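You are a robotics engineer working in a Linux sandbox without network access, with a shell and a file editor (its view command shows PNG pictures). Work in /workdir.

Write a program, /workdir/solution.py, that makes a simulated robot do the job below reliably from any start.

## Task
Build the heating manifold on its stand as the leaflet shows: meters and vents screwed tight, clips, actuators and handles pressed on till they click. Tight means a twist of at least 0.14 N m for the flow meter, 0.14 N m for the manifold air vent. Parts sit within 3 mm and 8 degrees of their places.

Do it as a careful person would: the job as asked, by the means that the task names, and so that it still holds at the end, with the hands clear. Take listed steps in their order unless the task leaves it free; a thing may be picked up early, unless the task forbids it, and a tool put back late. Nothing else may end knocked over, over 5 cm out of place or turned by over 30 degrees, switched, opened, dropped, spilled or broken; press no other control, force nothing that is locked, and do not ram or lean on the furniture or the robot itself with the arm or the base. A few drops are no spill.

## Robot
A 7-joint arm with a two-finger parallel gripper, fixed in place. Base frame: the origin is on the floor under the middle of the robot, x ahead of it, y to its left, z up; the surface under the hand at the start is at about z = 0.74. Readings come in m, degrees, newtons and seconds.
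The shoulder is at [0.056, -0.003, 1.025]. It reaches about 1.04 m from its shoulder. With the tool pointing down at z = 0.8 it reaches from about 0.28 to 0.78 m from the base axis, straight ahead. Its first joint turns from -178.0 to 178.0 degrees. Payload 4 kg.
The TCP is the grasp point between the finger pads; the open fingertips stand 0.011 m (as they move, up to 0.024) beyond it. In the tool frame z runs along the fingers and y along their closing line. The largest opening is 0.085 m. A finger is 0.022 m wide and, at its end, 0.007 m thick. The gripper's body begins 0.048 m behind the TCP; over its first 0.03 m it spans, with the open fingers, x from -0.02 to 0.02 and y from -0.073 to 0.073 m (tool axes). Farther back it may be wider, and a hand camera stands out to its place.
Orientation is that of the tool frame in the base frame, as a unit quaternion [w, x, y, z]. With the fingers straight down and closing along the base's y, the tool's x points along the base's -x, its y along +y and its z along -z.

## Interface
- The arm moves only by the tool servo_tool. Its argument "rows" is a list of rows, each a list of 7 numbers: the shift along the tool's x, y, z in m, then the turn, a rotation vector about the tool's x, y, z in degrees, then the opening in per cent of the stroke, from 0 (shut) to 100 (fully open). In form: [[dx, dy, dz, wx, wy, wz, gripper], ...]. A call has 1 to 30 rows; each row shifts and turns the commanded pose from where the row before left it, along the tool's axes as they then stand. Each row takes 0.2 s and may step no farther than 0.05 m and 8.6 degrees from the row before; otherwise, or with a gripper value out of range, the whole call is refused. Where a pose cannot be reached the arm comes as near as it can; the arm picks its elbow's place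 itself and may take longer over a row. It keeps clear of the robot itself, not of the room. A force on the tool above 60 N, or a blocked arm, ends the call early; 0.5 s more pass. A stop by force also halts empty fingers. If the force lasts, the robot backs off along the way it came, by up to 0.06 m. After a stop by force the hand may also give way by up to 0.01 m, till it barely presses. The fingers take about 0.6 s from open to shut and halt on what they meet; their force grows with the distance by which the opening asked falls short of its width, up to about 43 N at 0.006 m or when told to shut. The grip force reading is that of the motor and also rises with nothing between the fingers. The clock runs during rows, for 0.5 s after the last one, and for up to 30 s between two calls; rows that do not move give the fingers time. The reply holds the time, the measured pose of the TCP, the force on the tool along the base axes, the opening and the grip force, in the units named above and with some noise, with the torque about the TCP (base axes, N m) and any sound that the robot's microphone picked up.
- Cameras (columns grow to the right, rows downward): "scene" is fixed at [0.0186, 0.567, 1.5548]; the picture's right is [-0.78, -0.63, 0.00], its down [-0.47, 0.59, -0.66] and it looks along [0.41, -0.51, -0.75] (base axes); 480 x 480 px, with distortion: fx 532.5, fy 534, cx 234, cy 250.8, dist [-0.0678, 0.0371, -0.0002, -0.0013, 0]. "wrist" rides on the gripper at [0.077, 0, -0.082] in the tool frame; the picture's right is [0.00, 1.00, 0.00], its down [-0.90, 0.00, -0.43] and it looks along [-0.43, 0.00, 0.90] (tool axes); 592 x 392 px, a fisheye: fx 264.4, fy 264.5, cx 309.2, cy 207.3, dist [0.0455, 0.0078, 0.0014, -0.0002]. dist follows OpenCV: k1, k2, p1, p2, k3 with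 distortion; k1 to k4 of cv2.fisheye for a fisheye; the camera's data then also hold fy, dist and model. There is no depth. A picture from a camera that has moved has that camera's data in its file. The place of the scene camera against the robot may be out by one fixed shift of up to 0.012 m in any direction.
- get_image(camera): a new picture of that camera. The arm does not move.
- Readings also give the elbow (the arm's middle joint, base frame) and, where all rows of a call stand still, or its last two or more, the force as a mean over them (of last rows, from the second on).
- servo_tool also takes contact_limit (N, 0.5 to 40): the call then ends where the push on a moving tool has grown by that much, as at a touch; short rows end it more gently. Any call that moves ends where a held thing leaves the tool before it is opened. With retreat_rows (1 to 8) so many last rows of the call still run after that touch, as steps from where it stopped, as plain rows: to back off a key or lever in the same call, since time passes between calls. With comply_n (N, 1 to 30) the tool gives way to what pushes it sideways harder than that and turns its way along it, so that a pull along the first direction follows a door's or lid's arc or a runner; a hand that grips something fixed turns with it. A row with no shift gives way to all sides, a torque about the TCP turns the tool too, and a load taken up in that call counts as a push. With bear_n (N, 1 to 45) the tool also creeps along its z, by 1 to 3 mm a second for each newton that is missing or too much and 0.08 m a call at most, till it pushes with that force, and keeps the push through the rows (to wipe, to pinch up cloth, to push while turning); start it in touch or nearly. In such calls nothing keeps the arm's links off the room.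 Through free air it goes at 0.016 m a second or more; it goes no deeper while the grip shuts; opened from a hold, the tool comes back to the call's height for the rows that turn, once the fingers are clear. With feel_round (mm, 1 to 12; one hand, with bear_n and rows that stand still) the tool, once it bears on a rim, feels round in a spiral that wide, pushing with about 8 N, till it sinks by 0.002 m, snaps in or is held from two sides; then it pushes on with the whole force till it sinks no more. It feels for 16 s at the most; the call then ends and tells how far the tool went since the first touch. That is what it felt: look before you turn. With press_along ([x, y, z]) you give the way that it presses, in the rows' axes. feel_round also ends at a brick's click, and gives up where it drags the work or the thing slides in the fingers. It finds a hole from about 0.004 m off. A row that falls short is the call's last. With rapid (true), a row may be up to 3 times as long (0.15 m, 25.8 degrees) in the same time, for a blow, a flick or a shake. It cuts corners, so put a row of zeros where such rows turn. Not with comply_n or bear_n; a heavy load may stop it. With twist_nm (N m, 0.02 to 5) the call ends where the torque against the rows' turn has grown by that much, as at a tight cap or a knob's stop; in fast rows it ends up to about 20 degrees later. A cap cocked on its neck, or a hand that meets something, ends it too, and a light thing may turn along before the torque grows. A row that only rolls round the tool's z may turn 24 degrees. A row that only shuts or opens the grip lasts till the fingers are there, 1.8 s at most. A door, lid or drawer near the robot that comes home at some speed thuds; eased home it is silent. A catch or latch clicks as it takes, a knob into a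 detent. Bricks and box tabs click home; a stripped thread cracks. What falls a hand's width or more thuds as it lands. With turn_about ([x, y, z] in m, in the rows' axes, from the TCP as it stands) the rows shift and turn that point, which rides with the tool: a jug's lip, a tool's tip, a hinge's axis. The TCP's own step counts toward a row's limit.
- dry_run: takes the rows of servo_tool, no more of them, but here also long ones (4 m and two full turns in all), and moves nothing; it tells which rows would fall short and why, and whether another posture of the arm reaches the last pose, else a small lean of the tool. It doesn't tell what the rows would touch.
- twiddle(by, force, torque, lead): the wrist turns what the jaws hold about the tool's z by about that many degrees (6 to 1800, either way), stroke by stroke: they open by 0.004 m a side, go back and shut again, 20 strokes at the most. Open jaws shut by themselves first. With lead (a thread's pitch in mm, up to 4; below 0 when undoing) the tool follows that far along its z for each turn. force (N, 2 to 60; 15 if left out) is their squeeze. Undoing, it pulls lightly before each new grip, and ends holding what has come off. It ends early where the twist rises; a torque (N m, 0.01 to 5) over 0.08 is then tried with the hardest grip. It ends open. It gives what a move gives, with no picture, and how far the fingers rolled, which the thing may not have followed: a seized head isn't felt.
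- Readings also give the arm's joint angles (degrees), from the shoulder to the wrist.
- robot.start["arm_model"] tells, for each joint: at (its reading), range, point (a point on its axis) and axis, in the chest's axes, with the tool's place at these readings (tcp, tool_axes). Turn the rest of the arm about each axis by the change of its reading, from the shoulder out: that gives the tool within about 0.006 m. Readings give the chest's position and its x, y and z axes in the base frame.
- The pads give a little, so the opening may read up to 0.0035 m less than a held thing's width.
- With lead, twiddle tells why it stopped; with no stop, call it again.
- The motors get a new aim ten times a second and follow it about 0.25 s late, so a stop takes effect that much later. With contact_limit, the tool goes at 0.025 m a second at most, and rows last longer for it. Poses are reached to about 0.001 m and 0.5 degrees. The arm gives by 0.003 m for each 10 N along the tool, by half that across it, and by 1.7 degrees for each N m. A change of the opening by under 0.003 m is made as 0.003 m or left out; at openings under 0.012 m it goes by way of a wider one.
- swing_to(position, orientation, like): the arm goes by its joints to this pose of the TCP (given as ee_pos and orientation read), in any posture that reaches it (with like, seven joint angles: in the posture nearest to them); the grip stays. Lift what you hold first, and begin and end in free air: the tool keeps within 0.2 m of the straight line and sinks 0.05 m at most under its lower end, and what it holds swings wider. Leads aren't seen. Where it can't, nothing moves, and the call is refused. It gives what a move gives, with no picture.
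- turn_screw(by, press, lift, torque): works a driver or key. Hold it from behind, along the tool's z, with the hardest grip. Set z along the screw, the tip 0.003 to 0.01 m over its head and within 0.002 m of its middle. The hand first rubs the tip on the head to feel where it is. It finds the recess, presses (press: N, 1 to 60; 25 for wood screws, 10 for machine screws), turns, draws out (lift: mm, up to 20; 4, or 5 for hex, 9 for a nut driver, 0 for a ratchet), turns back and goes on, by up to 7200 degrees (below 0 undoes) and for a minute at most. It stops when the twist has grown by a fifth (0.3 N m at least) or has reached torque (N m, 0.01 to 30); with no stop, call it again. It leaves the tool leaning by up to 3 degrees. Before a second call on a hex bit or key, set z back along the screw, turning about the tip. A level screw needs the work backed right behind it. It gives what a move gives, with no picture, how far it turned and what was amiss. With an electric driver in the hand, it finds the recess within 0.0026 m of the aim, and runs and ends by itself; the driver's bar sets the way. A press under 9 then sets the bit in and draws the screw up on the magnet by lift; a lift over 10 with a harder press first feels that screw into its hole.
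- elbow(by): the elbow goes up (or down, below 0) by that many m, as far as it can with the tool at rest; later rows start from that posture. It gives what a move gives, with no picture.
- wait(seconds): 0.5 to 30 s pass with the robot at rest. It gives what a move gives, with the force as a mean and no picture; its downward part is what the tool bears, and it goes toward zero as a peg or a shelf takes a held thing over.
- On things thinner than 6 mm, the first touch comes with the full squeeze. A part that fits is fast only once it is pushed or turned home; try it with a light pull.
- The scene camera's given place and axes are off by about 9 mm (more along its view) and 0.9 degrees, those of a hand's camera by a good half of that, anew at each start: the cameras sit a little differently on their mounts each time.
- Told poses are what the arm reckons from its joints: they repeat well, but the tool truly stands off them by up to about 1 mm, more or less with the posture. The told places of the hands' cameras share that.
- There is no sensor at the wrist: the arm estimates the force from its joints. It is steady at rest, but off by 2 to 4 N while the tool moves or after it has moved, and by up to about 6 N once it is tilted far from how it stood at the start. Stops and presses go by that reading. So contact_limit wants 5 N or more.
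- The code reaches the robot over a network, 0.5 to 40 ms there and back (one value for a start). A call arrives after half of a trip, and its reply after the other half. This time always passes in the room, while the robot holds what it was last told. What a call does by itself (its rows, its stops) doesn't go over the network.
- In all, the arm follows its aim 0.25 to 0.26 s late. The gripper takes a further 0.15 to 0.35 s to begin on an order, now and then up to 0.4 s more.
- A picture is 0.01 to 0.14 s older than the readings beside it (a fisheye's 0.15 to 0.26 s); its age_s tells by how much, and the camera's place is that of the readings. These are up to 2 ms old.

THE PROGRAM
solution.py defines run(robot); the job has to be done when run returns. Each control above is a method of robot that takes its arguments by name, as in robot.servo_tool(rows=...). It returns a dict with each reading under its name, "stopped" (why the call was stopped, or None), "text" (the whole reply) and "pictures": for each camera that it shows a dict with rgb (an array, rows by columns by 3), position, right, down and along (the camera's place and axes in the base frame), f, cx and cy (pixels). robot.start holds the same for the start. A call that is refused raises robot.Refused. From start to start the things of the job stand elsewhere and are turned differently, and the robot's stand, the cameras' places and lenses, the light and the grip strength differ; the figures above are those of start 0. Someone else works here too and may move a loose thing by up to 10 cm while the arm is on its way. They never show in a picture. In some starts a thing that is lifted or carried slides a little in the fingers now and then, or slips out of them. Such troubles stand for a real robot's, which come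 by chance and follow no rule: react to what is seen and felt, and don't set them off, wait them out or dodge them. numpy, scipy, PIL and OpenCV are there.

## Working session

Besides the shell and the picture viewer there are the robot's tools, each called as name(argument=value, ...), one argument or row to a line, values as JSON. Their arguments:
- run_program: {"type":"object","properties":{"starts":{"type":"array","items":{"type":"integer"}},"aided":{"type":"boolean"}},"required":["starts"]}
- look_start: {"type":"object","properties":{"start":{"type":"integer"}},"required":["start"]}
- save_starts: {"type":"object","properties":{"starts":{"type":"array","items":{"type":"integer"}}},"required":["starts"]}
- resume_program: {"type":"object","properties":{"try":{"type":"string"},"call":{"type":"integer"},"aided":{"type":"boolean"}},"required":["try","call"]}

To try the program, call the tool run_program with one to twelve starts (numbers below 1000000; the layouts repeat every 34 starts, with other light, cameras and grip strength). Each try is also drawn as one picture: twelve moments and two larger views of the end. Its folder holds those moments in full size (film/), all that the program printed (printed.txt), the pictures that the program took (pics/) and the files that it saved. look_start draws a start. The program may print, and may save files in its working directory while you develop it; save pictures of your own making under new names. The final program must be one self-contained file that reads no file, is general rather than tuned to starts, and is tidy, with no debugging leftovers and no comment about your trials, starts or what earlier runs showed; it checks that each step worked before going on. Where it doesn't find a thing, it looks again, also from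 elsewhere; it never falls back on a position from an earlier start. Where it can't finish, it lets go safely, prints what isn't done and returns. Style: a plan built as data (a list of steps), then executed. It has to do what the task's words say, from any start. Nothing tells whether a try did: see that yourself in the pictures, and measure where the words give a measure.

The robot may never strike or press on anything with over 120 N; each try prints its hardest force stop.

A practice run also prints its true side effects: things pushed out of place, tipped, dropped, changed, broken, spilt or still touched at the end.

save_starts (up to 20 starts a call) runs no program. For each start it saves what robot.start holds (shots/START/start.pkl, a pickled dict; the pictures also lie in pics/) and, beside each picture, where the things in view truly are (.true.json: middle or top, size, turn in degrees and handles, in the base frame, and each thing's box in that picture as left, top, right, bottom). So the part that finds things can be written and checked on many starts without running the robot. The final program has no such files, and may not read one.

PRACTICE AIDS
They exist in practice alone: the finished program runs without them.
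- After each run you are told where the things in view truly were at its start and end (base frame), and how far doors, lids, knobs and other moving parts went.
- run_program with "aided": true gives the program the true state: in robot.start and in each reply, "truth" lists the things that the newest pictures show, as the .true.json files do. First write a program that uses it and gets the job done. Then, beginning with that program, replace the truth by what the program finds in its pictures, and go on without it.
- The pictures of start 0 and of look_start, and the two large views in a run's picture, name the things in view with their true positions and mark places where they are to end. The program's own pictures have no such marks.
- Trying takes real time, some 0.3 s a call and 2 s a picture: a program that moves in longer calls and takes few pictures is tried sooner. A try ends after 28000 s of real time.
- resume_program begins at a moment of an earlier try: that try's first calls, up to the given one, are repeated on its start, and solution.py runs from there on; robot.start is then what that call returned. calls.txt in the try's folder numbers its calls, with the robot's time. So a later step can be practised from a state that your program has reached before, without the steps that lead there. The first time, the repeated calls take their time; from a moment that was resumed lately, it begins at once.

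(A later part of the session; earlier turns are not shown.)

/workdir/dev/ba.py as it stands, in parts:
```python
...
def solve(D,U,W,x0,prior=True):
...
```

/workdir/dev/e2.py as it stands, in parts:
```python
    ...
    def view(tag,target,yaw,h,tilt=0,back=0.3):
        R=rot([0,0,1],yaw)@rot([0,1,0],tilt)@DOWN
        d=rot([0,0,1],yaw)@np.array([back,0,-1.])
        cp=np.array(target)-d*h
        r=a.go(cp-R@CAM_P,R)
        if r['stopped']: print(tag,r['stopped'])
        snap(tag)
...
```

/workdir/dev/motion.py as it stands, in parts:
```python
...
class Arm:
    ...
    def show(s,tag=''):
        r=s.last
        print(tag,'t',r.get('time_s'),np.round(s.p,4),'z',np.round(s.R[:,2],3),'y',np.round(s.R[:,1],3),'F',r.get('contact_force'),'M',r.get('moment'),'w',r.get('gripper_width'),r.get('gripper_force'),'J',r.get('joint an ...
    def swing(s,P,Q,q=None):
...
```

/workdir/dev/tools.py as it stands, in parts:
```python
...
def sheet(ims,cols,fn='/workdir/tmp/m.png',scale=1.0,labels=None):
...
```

View /workdir/tmp/a.png

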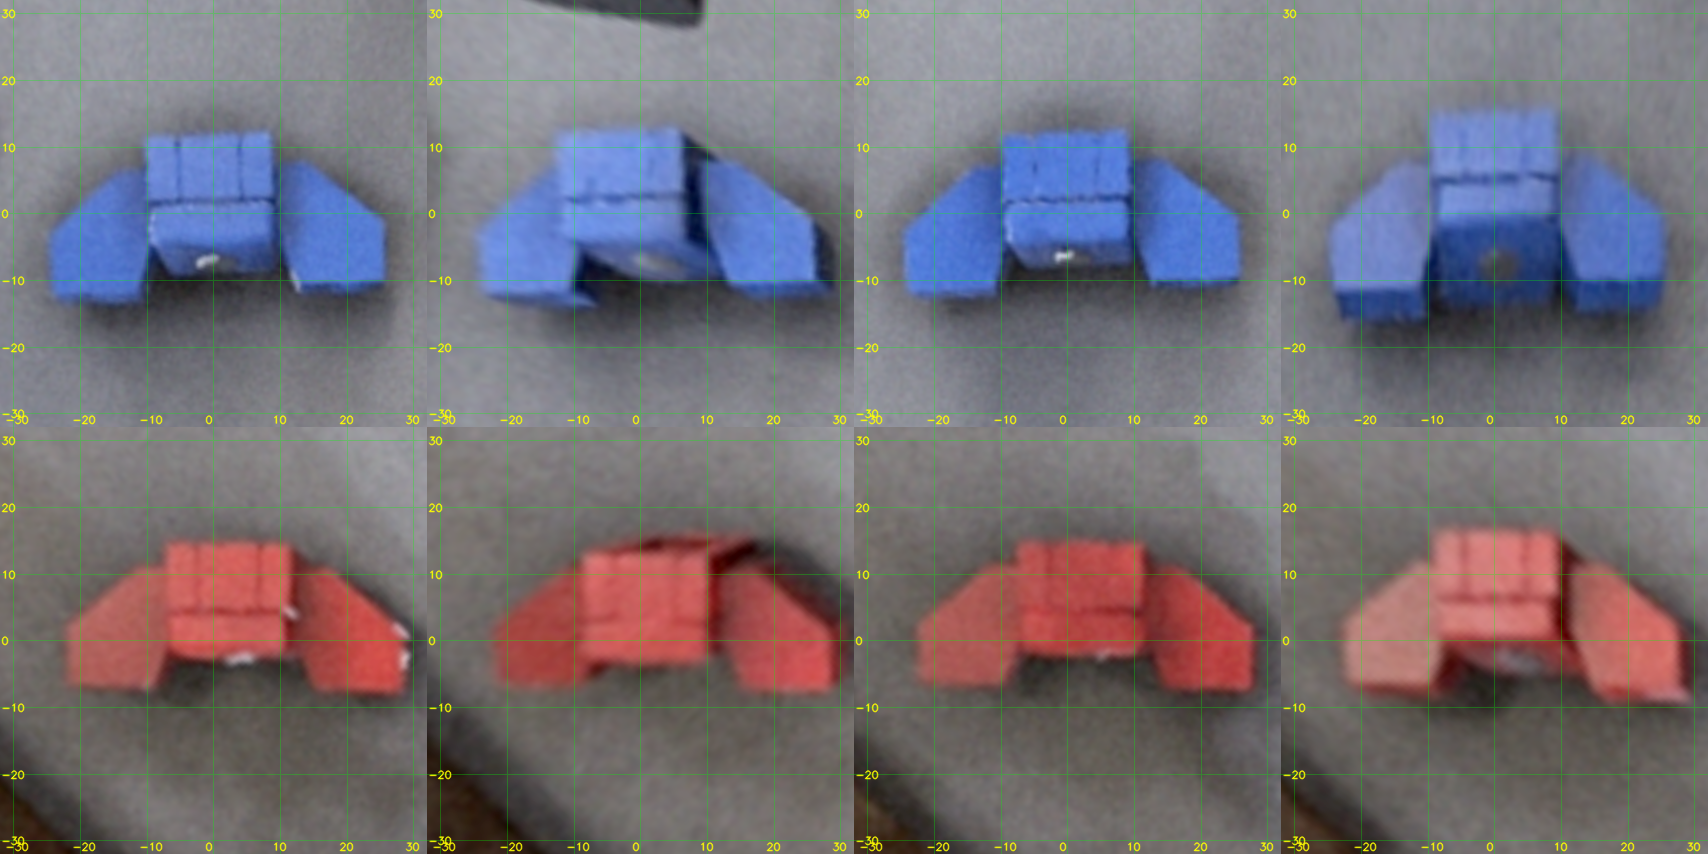

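View /workdir/tmp/m.png

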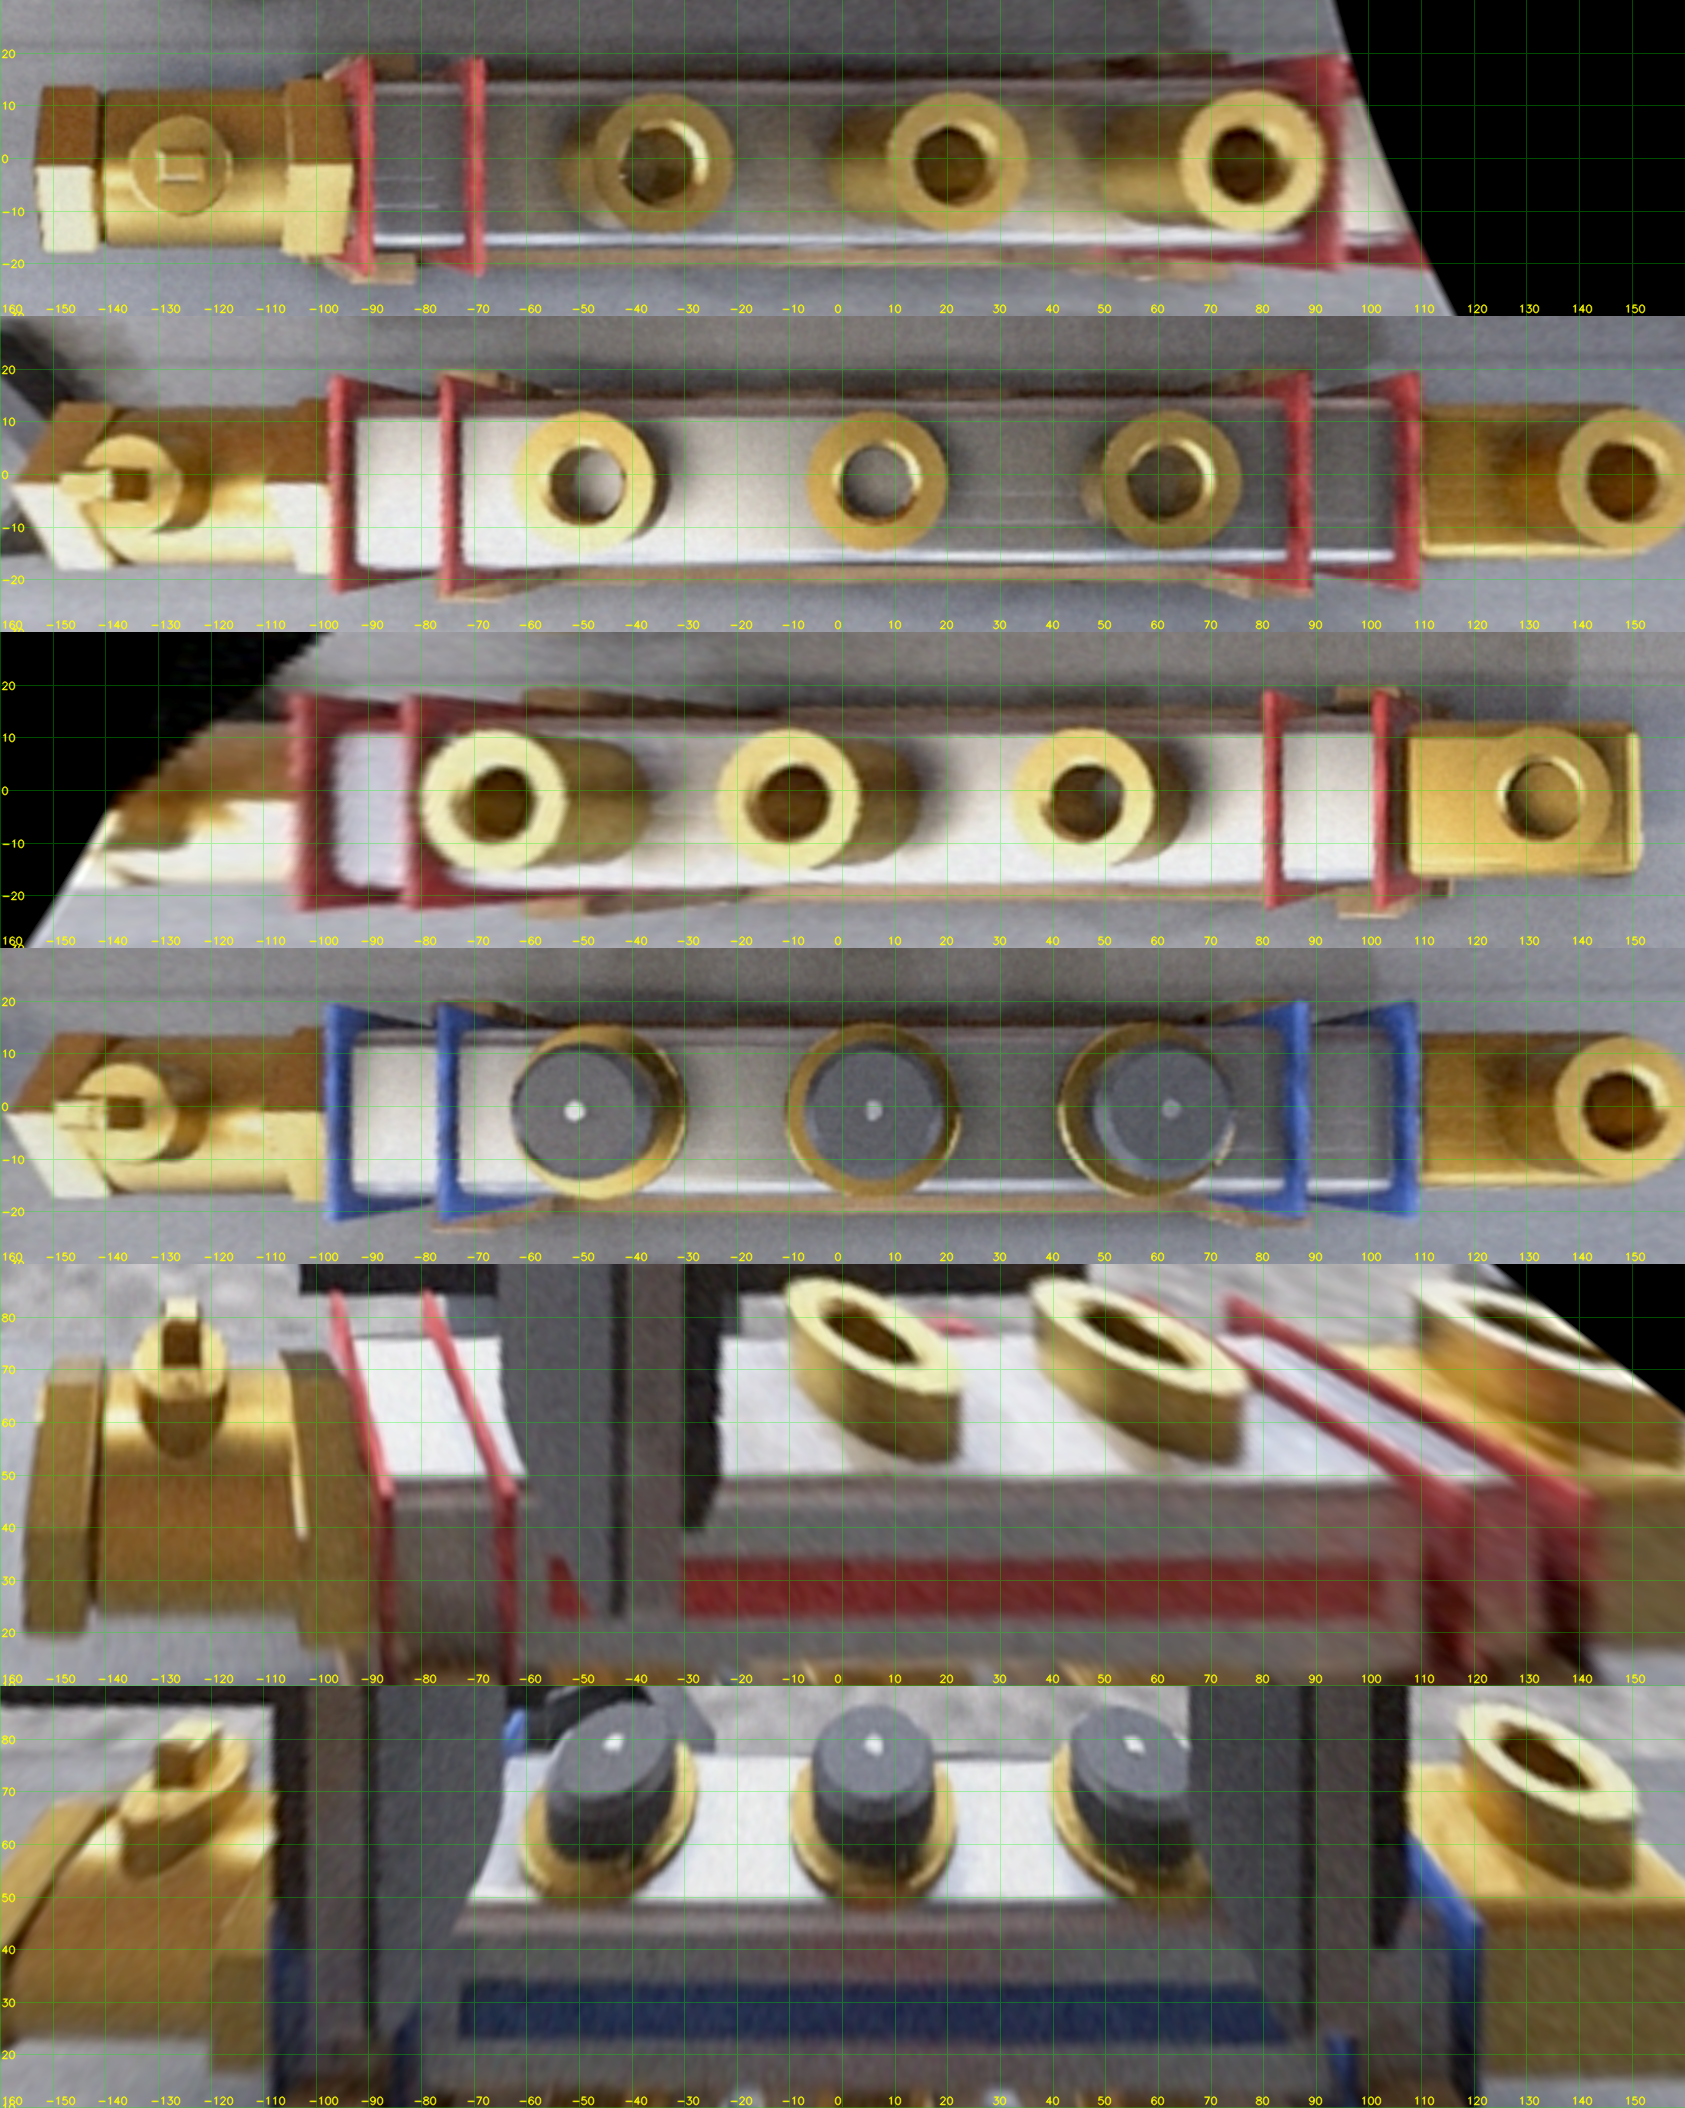

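```bash
cd /workdir; mkdir -p src; cat > src/a_geom.py <<'E'
import itertools
from dataclasses import dataclass, field

import cv2
import numpy as np
from scipy.spatial.transform import Rotation

MM = 0.001
X, Y, Z = np.eye(3)


# ---------------------------------------------------------------- poses

def unit(v):
    v = np.asarray(v, float)
    return v / (np.linalg.norm(v, axis=-1, keepdims=True) + 1e-12)


def pose(position=(0, 0, 0), axes=np.eye(3)):
    T = np.eye(4)
    T[:3, :3], T[:3, 3] = axes, position
    return T


def shift(x=0.0, y=0.0, z=0.0):
    return pose((x, y, z))


def turn(axis, degrees):
    return pose(axes=Rotation.from_rotvec(unit(axis) * np.radians(degrees)).as_matrix())


def inverse(T):
    return pose(-T[:3, :3].T @ T[:3, 3], T[:3, :3].T)


def apply(T, points):
    return np.asarray(points) @ T[:3, :3].T + T[:3, 3]


def nudged(T, twist, about):
    """T shifted by twist[:3] and turned by twist[3:] (radians) about a point."""
    R = Rotation.from_rotvec(twist[3:]).as_matrix()
    return pose(about + twist[:3] - R @ about, R) @ T


def angle(a, b):
    return float(np.degrees(np.arccos(np.clip(unit(a) @ unit(b), -1, 1))))


def heading(v):
    return float(np.degrees(np.arctan2(v[1], v[0])))


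def wrap(degrees):
    return (degrees + 180) % 360 - 180


def ramp(x, low, high):
    return np.clip((x - low) / (high - low), 0, 1)


# ---------------------------------------------------------------- shapes

# Materials: two chroma values, (R-B)/sum and (R-G)/sum, and the lightness against the bench (nan: any).
MATERIALS = {
    "bench": (0, 0, 0), "steel": (0, 0, np.nan), "white": (0, 0, 1), "grey": (0, 0, np.nan), "black": (0, 0, -1),
    "red": (0.46, 0.44, np.nan), "blue": (-0.39, -0.11, np.nan), "wood": (0.25, 0.12, 0.3), "brass": (0.33, 0.11, 0.3),
    "hole": (0.3, 0.11, -1), "vague": (np.nan, np.nan, np.nan),
}
MATERIAL_INDEX = {name: i for i, name in enumerate(MATERIALS)}
MATERIAL_LOOKS = np.array(list(MATERIALS.values()))


class Solid:
    """A convex prism or frustum, given in mm: an outline swept from low to high along an axis."""

    def __init__(self, material, outline, low, high, axis="z", taper=1.0):
        outline = np.array(outline, float)
        n, middle = len(outline), outline.mean(0)
        ends = [np.c_[outline, np.full(n, low)], np.c_[middle + (outline - middle) * taper, np.full(n, high)]]
        self.material = MATERIAL_INDEX[material]
        self.corners = v = np.vstack(ends)[:, {"x": [2, 0, 1], "y": [0, 2, 1], "z": [0, 1, 2]}[axis]] * MM
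        i = np.arange(n)
        j = (i + 1) % n
        along = np.eye(3)["xyz".index(axis)]
        normals = unit(np.vstack([np.cross(v[j] - v[i], v[i + n] - v[i]), along, along]))
        anchors = v[np.r_[i, 0, n]]
        self.normals = normals * np.sign(((anchors - v.mean(0)) * normals).sum(1))[:, None]
        self.offsets = (self.normals * anchors).sum(1)
        self.edges = v[np.r_[np.c_[i, j], np.c_[i + n, j + n], np.c_[j, j + n]]]
        self.sides = self.normals[np.r_[np.c_[i, i * 0 + n], np.c_[i, i * 0 + n + 1], np.c_[i, j]]]
        self.centre = v.mean(0)
        self.radius = np.linalg.norm(v - self.centre, axis=1).max()


def box(material, x, y, z):
    """Each extent is (low, high), or one number for a half width about zero."""
    (x0, x1), (y0, y1), (z0, z1) = [(-e, e) if np.isscalar(e) else sorted(e) for e in (x, y, z)]
    return Solid(material, [(x0, y0), (x1, y0), (x1, y1), (x0, y1)], z0, z1)


def rod(material, diameter, low, high, at=(0, 0), axis="z", sides=24, spin=0, taper=1.0):
    """A cylinder, or with six sides a hexagon whose diameter is across the flats."""
    flat = np.cos(np.pi / sides)
    radius = diameter / 2 / (flat if sides == 6 else (1 + flat) / 2)
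    a = np.arange(sides) * 2 * np.pi / sides + np.radians(spin)
    return Solid(material, np.c_[np.cos(a), np.sin(a)] * radius + at, low, high, axis, taper)


class Shape:
    """A union of convex solids."""

    def __init__(self, solids):
        self.solids = solids
        self.corners = np.vstack([s.corners for s in solids])
        self.edges = np.vstack([s.edges for s in solids])
        self.sides = np.vstack([s.sides for s in solids])
        self.owner = np.concatenate([np.full(len(s.edges), i) for i, s in enumerate(solids)])
        self.materials = np.array([s.material for s in solids] + [MATERIAL_INDEX["bench"]])
        self.centre = (self.corners.min(0) + self.corners.max(0)) / 2
        self.radius = np.linalg.norm(self.corners - self.centre, axis=1).max()

    def cast(self, origin, rays):
        """Distance along each unit ray to the first solid (inf: none), and that solid's index (-1: none)."""
        depth, hit = np.full(len(rays), np.inf), np.full(len(rays), -1)
        for i, s in enumerate(self.solids):
            to = s.centre - origin
            k = np.nonzero(to @ to - np.maximum(rays @ to, 0) ** 2 < s.radius ** 2)[0]
            if len(k):
                slope = rays[k] @ s.normals.T + 1e-12
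                t = (s.offsets - s.normals @ origin) / slope
                enter, leave = np.where(slope < 0, t, 0).max(1), np.where(slope > 0, t, np.inf).min(1)
                first = (enter < leave) & (enter < depth[k])
                depth[k[first]], hit[k[first]] = enter[first], i
        return depth, hit
E
cat > src/c_vision.py <<'E'


# ---------------------------------------------------------------- pictures

def chroma(rgb):
    total = rgb.sum(-1) + 30.0
    return np.stack([(rgb[..., 0] - rgb[..., 2]) / total, (rgb[..., 0] - rgb[..., 1]) / total], -1)


class View:
    """A picture with its camera; tool and width tell how the hand stood if it is the hand's camera."""

    def __init__(self, picture, tool=None, width=None, mount=np.eye(4)):
        self.rgb = picture["rgb"].astype(np.float32)
        self.focal = np.array([picture["f"], picture.get("fy", picture["f"])])
        self.middle = np.array([picture["cx"], picture["cy"]])
        self.lens, self.fisheye = np.array(picture["dist"]), picture["model"] == "fisheye"
        axes = Rotation.from_matrix(np.array([picture["right"], picture["down"], picture["along"]]).T)
        self.told = pose(picture["position"], axes.as_matrix())
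        self.tool, self.width = tool, width
        self.set_mount(mount)

    def set_mount(self, mount):
        """mount: the camera's true pose in the frame of its told pose."""
        self.T = self.told @ mount
        self.eye = self.T[:3, 3]

    def spread(self, r2):
        k = self.lens
        return 1 + r2 * (k[0] + r2 * (k[1] + r2 * (k[2] + r2 * k[3] if self.fisheye else k[4])))

    def project(self, points):
        c = (points - self.eye) @ self.T[:3, :3]
        r = np.hypot(c[..., 0], c[..., 1]) + 1e-12
        t = np.arctan2(r, c[..., 2]) if self.fisheye else r / np.maximum(c[..., 2], 1e-3)
        return c[..., :2] * (t * self.spread(t * t) / r)[..., None] * self.focal + self.middle

    def rays(self, pixels):
        xy = (pixels - self.middle) / self.focal
        t = r = np.linalg.norm(xy, axis=-1, keepdims=True) + 1e-12
        for _ in range(8):
            t = r / self.spread(t * t)
        t = t if self.fisheye else np.arctan(t)
        return np.concatenate([xy / r * np.sin(t), np.cos(t)], -1) @ self.T[:3, :3].T

    def shows(self, pixels, margin=2):
        inside = ((pixels > margin) & (pixels < np.array(self.rgb.shape[1::-1]) - 1 - margin)).all(-1)
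        if self.fisheye:
            inside &= np.linalg.norm((pixels - self.middle) / self.focal, axis=-1) < 1.1
        return inside


def sample(image, pixels):
    flat = np.ascontiguousarray(pixels, np.float32).reshape(-1, 2)
    count = len(flat)
    flat = np.resize(flat, (count // 1024 + 1, 1024, 2))
    values = cv2.remap(image, flat, None, cv2.INTER_LINEAR, borderMode=cv2.BORDER_REPLICATE)
    return values.reshape((-1,) + image.shape[2:])[:count].reshape(pixels.shape[:-1] + image.shape[2:])


def first_hits(view, rays, bodies):
    """Depth, material and index of the first of the bodies (shape, pose) that each ray meets."""
    depth, material, which = np.full(len(rays), np.inf), np.zeros(len(rays), int), np.full(len(rays), -1)
    for i, (shape, T) in enumerate(bodies):
        to = apply(T, shape.centre) - view.eye
        k = np.nonzero(to @ to - np.maximum(rays @ to, 0) ** 2 < shape.radius ** 2)[0]
        if len(k):
            d, hit = shape.cast(apply(inverse(T), view.eye), rays[k] @ T[:3, :3])
            nearer = d < depth[k]
            k = k[nearer]
            depth[k], material[k], which[k] = d[nearer], shape.materials[hit[nearer]], i
    return depth, material, which


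# ---------------------------------------------------------------- fitting shapes to the edges in pictures

STEP = 0.5


def outline(shape, T, view, others=(), spacing=2.5):
    """Visible points of the shape's edges with a change of material: places, pixels, normals and that change."""
    eye = apply(inverse(T), view.eye)
    facing = np.einsum("esk,ek->es", shape.sides, eye - shape.edges.mean(1)) > 0
    rim = np.nonzero(facing[:, 0] != facing[:, 1])[0]
    crease = np.nonzero(facing.all(1) & ((shape.sides[:, 0] * shape.sides[:, 1]).sum(1) < 0.9))[0]
    chosen = np.r_[rim, crease]
    ends = apply(T, shape.edges[chosen])
    length = np.linalg.norm(np.diff(view.project(ends), axis=1)[:, 0], axis=1).clip(1e-6, 600)
    total = np.cumsum(length)
    marks = np.arange(spacing / 2, total[-1], spacing)
    k = np.searchsorted(total, marks)
    along = ends[k, 1] - ends[k, 0]
    points = ends[k, 1] - along * ((total[k] - marks) / length[k])[:, None]
    pixels = view.project(points)
    normals = unit(view.project(points + unit(along) * 1e-4) - pixels)[:, ::-1] * [1, -1]
    keep = view.shows(pixels, 4)
    points, pixels, normals, edge = points[keep], pixels[keep], normals[keep], chosen[k][keep]
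    rays = view.rays(np.vstack([pixels + 0.4 * normals, pixels - 0.4 * normals]))
    depth, material, which = (a.reshape(2, -1) for a in first_hits(view, rays, [(shape, T), *others]))
    distance = np.linalg.norm(points - view.eye, axis=1)
    change = MATERIAL_LOOKS[material[0]] - MATERIAL_LOOKS[material[1]]
    coloured = np.hypot(change[:, 0], change[:, 1]) > 0.15
    keep = (depth > distance * 0.975).all(0) & ((depth < distance * 1.04) & (which == 0)).any(0)
    keep &= coloured | (np.abs(change[:, 2]) > 0.5)
    change[coloured, 2], change[~coloured, :2] = 0, 0
    return points[keep], pixels[keep], normals[keep], unit(change[keep]), edge[keep]


def edge_profiles(view, pixels, normals, change, reach):
    """How well the expected edge shows at each half pixel along the normals; only the peaks are kept."""
    half = int(reach / STEP)
    steps = np.arange(-half - 6, half + 7) * STEP
    line = pixels[:, None] + steps[:, None] * normals[:, None]
    across = normals[:, None, ::-1] * [1, -1]
    rgb = sum(sample(view.rgb, line + k * across) for k in (-1, 0, 1)) / 3

    def at(k):
        return rgb[:, 6 + k:len(steps) - 6 + k]

    slope = (at(1) + at(2) - at(-1) - at(-2)) / 2
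    grey = slope.mean(-1)
    strength = np.sqrt(grey ** 2 + 3 * ((slope - grey[..., None]) ** 2).mean(-1))
    ahead, behind = (at(2) + at(3) + at(4)) / 3, (at(-2) + at(-3) + at(-4)) / 3
    tint = np.einsum("nkc,nc->nk", chroma(ahead) - chroma(behind), change[:, :2])
    light = np.log((ahead.sum(-1) + 30) / (behind.sum(-1) + 30)) * change[:, 2:]
    strength = strength * (ramp(tint, 0.02, 0.14) + ramp(light, 0.02, 0.2))
    left, mid, right = strength[:, :-2], strength[:, 1:-1], strength[:, 2:]
    peak = (mid > left) & (mid >= right)
    offset = steps[7:-7] + STEP * np.where(peak, (right - left) / (2 * (2 * mid - left - right) + 1e-6), 0)
    score = peak * mid ** 2 / (mid ** 2 + 12.0 ** 2) * np.sqrt(mid / (mid.max(1, keepdims=True) + 1e-6))
    best = np.argsort(-score, axis=1)[:, :4]
    return np.take_along_axis(offset, best, 1), np.take_along_axis(score, best, 1)


def observe(shape, T, view, others, reach):
    """Edge points, the pixels that each moves across its edge per metre, and where edges show near it."""
    points, pixels, normals, change, edge = outline(shape, T, view, others)
    gain = np.stack([((view.project(points + e * 1e-4) - pixels) * normals).sum(1) / 1e-4 for e in np.eye(3)], 1)
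    return (points, gain, *edge_profiles(view, pixels, normals, change, reach), edge)


def agree(J, offsets, scores, stiffness, start, blur):
    """The parameters that bring most points onto edges, by annealed least squares; stiffness pulls them to start."""
    x = np.zeros(J.shape[1])
    for sigma in np.geomspace(blur, 0.6, 7):
        for _ in range(2):
            miss = offsets - (J @ x)[:, None]
            w = scores * np.exp(-0.5 * (miss / sigma) ** 2)
            w /= (w.sum(1, keepdims=True) + 0.2) * max(sigma, 1.0) ** 2
            H = J.T @ (J * w.sum(1)[:, None]) + np.diag(stiffness)
            x = x + np.linalg.solve(H, J.T @ (w * miss).sum(1) + stiffness * (start - x))
    support = (scores * np.exp(-0.5 * ((offsets - (J @ x)[:, None]) / 0.9) ** 2)).max(1)
    return x, support
E
cat > src/b_parts.py <<'E'
E
cat > dev/dims.py <<'E'
import sys,pickle; sys.path.insert(0,'/workdir')
exec(open('/workdir/src/a_geom.py').read()); exec(open('/workdir/src/c_vision.py').read())
from dev.tools import sheet
np.set_printoptions(precision=2,suppress=True,linewidth=170)
def mkview(d,mount=np.eye(4)): return View(d['pic'],pose(d['p'],d['R']),d['w'],mount)
def fingers(v):
    w=v.width/MM/2
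    s=[]
    for k in (1,-1):
        s+=[box('vague',13,(k*(w-2),k*(w+15)),(-35,26 if w<30 else 14)),box('vague',20,(k*(w-8),k*80),(-80,-22))]
    return (Shape(s),v.tool)
def fitall(objs,views,P,free,mount,fit_mount=True,reaches=(8,5,3,3,3),verbose=True):
    """objs: dicts(make(P)->Shape,T,dof sigma(6),views idx)"""
    P=dict(P)
    for reach in reaches:
        rows=[];O=[];S=[];tag=[]
        shapes=[o['make'](P) for o in objs]
        n=6+6*len(objs)+len(free)
        for k,o in enumerate(objs):
            sh=shapes[k]; T=o['T']; c=apply(T,sh.centre); o['c']=c
            ds=[]
            for f in free:
                s2=o['make']({**P,f:P[f]+0.1}); d=(s2.edges-sh.edges)/0.1
                ds.append(d if np.abs(d).max()>0 else None)
            for i in o['views']:
                v=views[i]; v.set_mount(mount)
                oth=[(shapes[j],objs[j]['T']) for j in range(len(objs)) if j!=k and not objs[j].get('hand')]
                if o.get('hand'): Tk=v.tool@T; oth=[]
                else: Tk=T; oth.append(fingers(v))
                p,g,off,sc,e=observe(sh,Tk,v,oth,reach)
                J=np.zeros((len(p),n))
                J[:,:3]=-g@v.T[:3,:3]; J[:,3:6]=-np.cross(p-v.eye,g)@v.T[:3,:3]
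                if not o.get('hand'): J[:,6+6*k:9+6*k]=g; J[:,9+6*k:12+6*k]=np.cross(p-c,g)
                pl=apply(inverse(Tk),p); E=sh.edges[e]; t=(np.linalg.norm(pl-E[:,0],axis=1)/np.linalg.norm(E[:,1]-E[:,0],axis=1))[:,None]
                for j,d in enumerate(ds):
                    if d is not None: J[:,6+6*len(objs)+j]=(((d[e,0]*(1-t)+d[e,1]*t)@Tk[:3,:3].T)*g).sum(1)
                rows.append(J);O.append(off);S.append(sc);tag+=[(k,i)]*len(p)
        sig=np.r_[[0.01]*3+[0.02]*3 if fit_mount else [1e-7]*6,np.concatenate([o['dof'] for o in objs]),[1.0]*len(free)]
        x,sup=agree(np.vstack(rows),np.vstack(O),np.vstack(S),1/sig**2,np.zeros(n),reach/2)
        mount=mount@nudged(np.eye(4),x[:6],np.zeros(3))
        for k,o in enumerate(objs): o['T']=nudged(o['T'],x[6+6*k:12+6*k],o['c'])
        for j,f in enumerate(free): P[f]+=x[6+6*len(objs)+j]
    tag=np.array(tag)
    if verbose:
        print('mount',mount[:3,3]*1000,np.degrees(Rotation.from_matrix(mount[:3,:3]).as_rotvec()))
        for k,o in enumerate(objs): print(o.get('name'),'sup %.2f'%sup[tag[:,0]==k].mean(),(tag[:,0]==k).sum(),'origin',o['T'][:3,3]*1000,'centre',apply(o['T'],shapes[k].centre)*1000,'ypr',Rotation.from_matrix(o['T'][:3,:3]).as_euler('ZYX',degrees=True))
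        print({f:round(float(P[f]),2) for f in free})
    for v in views: v.set_mount(mount)
    return P,mount
def overlay(v,bodies,focus=None,zoom=3,size=None,others=()):
    im=cv2.resize(v.rgb.astype(np.uint8),None,fx=zoom,fy=zoom,interpolation=cv2.INTER_CUBIC); allp=[]
    for k,(sh,T) in enumerate(bodies):
        p,uv,nn,ch,e=outline(sh,T,v,[b for j,b in enumerate(bodies) if j!=k]+list(others))
        if len(p)==0: continue
        off,sc=edge_profiles(v,uv,nn,ch,3); sup=(sc*np.exp(-0.5*(off/0.9)**2)).max(1)
        for q,s in zip((uv+0.5)*zoom-0.5,sup): cv2.circle(im,tuple(np.round(q).astype(int)),1,(0,255,0) if s>0.3 else (255,0,255),-1)
        if focus is None or k==focus: allp.append((uv+.5)*zoom)
    if not allp: return im[:10,:10]
    a=np.vstack(allp); lo=np.maximum(a.min(0)-15,0).astype(int); hi=(a.max(0)+15).astype(int)
    im=im[lo[1]:hi[1],lo[0]:hi[0]]
    if size: f=size/max(im.shape[:2]); im=cv2.resize(im,None,fx=f,fy=f,interpolation=cv2.INTER_AREA if f<1 else cv2.INTER_LINEAR)
    return im
E
cat > dev/d1.py <<'E'
from dev.dims import *
D=pickle.load(open('runs/009_start3/D.pkl','rb')); D2=pickle.load(open('runs/006_start3/D.pkl','rb'))
V=[mkview(d) for d in D+D2]; x=np.load('tmp/x3.npy')
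A=inverse(V[0].tool)@V[0].told; mount=pose(A[:3,:3].T@x[:3],Rotation.from_rotvec(A[:3,:3].T@x[3:]).as_matrix())
# stand frame: x to the right seen from the front (valve end is -x), y to the back, z up from the bench
P=dict(bx=124,by=85,bh=10,sx=88,sw=15,sy0=-80,sy1=80,sh=3,yf=-48,yb=45,pw=26,px=9,hf=45,hb=101,b0=19,b1=9,
 tube=15,c0=77.5,c1=98,ct=1.0,cw=20,cz0=-15,cz1=18,pitch=50,pd=24,ph=28,hd=13.5,vx=126,e0=100,e1=144,ew=15,stx=-132,std=18,sth=24,stw=4,stv=3,stt=34,v0=-160,v1=-149,v2=-111,vd=30,vh=32,
 ad=30,ah=20,gd=23,gh=32,sz0=-5,sz1=5,sl=70,vph=28)
def stand(P):
    g=type('G',(),P); s=[box('wood',g.bx,g.by,(0,g.bh))]
    for k in (1,-1):
        xs=lambda w:(k*g.sx-w,k*g.sx+w)
        s.append(box('steel',xs(g.sw),(g.sy0,g.sy1),(g.bh,g.bh+g.sh)))
        for y,h,m in ((g.yf,g.hf,'blue'),(g.yb,g.hb,'red')):
            s.append(box('steel',xs(g.px),(y-g.pw,y+g.pw),(g.bh,h)))
            s.append(box(m,xs(g.px+.2),(y-g.pw-.2,y+g.pw+.2),(h-g.b0,h-g.b1)))
            for j in (1,-1): s.append(box('vague',xs(g.px+1),(y+j*15,y+j*24),(h,h+24)))
    return Shape(s)
def bar(P,col):
    g=type('G',(),P); s=[box('steel',(-100,g.e0),g.tube,g.tube),box('brass',(g.e0,g.e1),g.ew,g.ew),rod('brass',g.vd,g.v1,g.v2,axis='x'),
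      rod('brass',g.vh,g.v0,g.v1,axis='x',sides=6,spin=30),rod('brass',g.vh,g.v2,-100,axis='x',sides=6,spin=30),rod('brass',g.std,0,g.sth,(g.stx,0)),box('brass',(g.stx-g.stw,g.stx+g.stw),g.stv,(g.sth,g.stt)),
      box(col,g.sl,g.tube+.2,(g.sz0,g.sz1)),rod('brass',g.pd,0,g.vph,(g.vx,0)),rod('hole',g.hd,20,g.vph+.05,(g.vx,0))]
    for c in (g.c0,g.c1,-g.c0,-g.c1): s.append(box(col,(c-g.ct,c+g.ct),g.cw,(g.cz0,g.cz1)))
    for x in (-g.pitch,0,g.pitch):
        s.append(rod('vague',20,-36,-15,(x,0)))
        if col=='red': s+=[rod('brass',g.pd,0,g.ph,(x,0)),rod('hole',g.hd,20,g.ph+.05,(x,0))]
        else: s+=[rod('brass',g.ad,0,g.ah,(x,0)),rod('black',g.gd,0,g.gh,(x,0))]
    return Shape(s)
def cradle(P): return Shape([box('vague',100,21,(0,8))]+[box('vague',(k*78,k*100),24,(0,34)) for k in (1,-1)])
flat=[.01,.01,1e-7,1e-7,1e-7,.03]; up=[.01,.01,.01,1e-7,1e-7,.03]
objs=[dict(name='stand',make=stand,T=pose((0.523,-0.048,0.74))@turn(Z,-90),dof=flat,views=list(range(22))),
 dict(name='flow',make=lambda P:bar(P,'red'),T=pose((0.335,0.1345,0.785))@turn(Z,-90),dof=up,views=[14,18]+[56+i for i in (19,20,21,28,29,30)]),
 dict(name='ret',make=lambda P:bar(P,'blue'),T=pose((0.335,-0.2455,0.785))@turn(Z,-90),dof=up,views=[15,20]+[56+i for i in (22,23,24,25,26,27)])]
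objs+=[dict(name='cr',make=cradle,T=pose((0.335,y,0.74))@turn(Z,-90),dof=[1e-7]*6,views=[]) for y in (.1345,-.2455)]
if __name__=='__main__':
    import warnings; warnings.simplefilter('ignore')
    P,mount=fitall(objs,V,P,[],mount,False,(10,6))
    P,mount=fitall(objs,V,P,[k for k in P if k not in ('b1','cz0','tube')],mount,True,(8,6,4,3,3,3))
    pickle.dump((P,mount),open('tmp/d1.pkl','wb'))
    B=[(o['make'](P),o['T']) for o in objs]
    sheet([overlay(V[i],B,k,3,600,[fingers(V[i])]) for k,i in ((0,0),(0,16),(0,19),(1,56+19),(1,56+29),(2,56+24))],3)
E
time python3 -m dev.d1
```

```text
mount [3.68 1.   5.31] [ 0.06 -0.13  0.12]
stand sup 0.43 13455 origin [523.67 -48.21 740.  ] centre [523.67 -48.21 802.5 ] ypr [-89.87   0.    -0.  ]
flow sup 0.46 3271 origin [333.6  135.53 786.83] centre [333.57 143.53 785.83] ypr [-89.79   0.     0.  ]
ret sup 0.46 2984 origin [ 334.01 -243.97  786.38] centre [ 333.98 -235.97  785.38] ypr [-89.81   0.     0.  ]
cr sup nan 0 origin [335.  134.5 740. ] centre [335.  134.5 757. ] ypr [-90.   0.   0.]
cr sup nan 0 origin [ 335.  -245.5  740. ] centre [ 335.  -245.5  757. ] ypr [-90.   0.   0.]
{}
mount [3.03 0.1  6.01] [-0.06 -0.08  0.25]
stand sup 0.67 13688 origin [523.56 -48.14 740.  ] centre [523.56 -48.14 805.03] ypr [-89.96   0.    -0.  ]
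flow sup 0.64 3162 origin [333.55 136.27 786.62] centre [333.54 142.92 783.14] ypr [-89.96  -0.    -0.  ]
ret sup 0.64 3048 origin [ 334.11 -243.24  786.79] centre [ 334.1  -236.59  783.31] ypr [-89.91  -0.    -0.  ]
cr sup nan 0 origin [335.  134.5 740. ] centre [335.  134.5 757. ] ypr [-90.   0.   0.]
cr sup nan 0 origin [ 335.  -245.5  740. ] centre [ 335.  -245.5  757. ] ypr [-90.   0.   0.]
{'bx': 124.29, 'by': 84.43, 'bh': 10.12, 'sx': 87.94, 'sw': 14.68, 'sy0': -79.54, 'sy1': 79.48, 'sh': 1.81, 'yf': -45.03, 'yb': 45.23, 'pw': 26.0, 'px': 7.64, 'hf': 51.08, 'hb': 106.05, 'b0': 19.3, 'c0': 77.91, 'c1': 98.04, 'ct': 1.18, 'cw': 19.59, 'cz1': 18.88, 'pitch': 49.95, 'pd': 24.3, 'ph': 28.07, 'hd': 12.5, 'vx': 127.84, 'e0': 100.84, 'e1': 145.11, 'ew': 14.08, 'stx': -132.1, 'std': 17.78, 'sth': 23.13, 'stw': 4.99, 'stv': 1.71, 'stt': 29.09, 'v0': -158.41, 'v1': -148.73, 'v2': -111.92, 'vd': 32.42, 'vh': 32.1, 'ad': 31.54, 'ah': 19.72, 'gd': 23.41, 'gh': 28.05, 'sz0': -6.54, 'sz1': 3.48, 'sl': 69.85, 'vph': 28.36}
real	0m8.012s
user	0m9.415s
sys	0m0.414s
```

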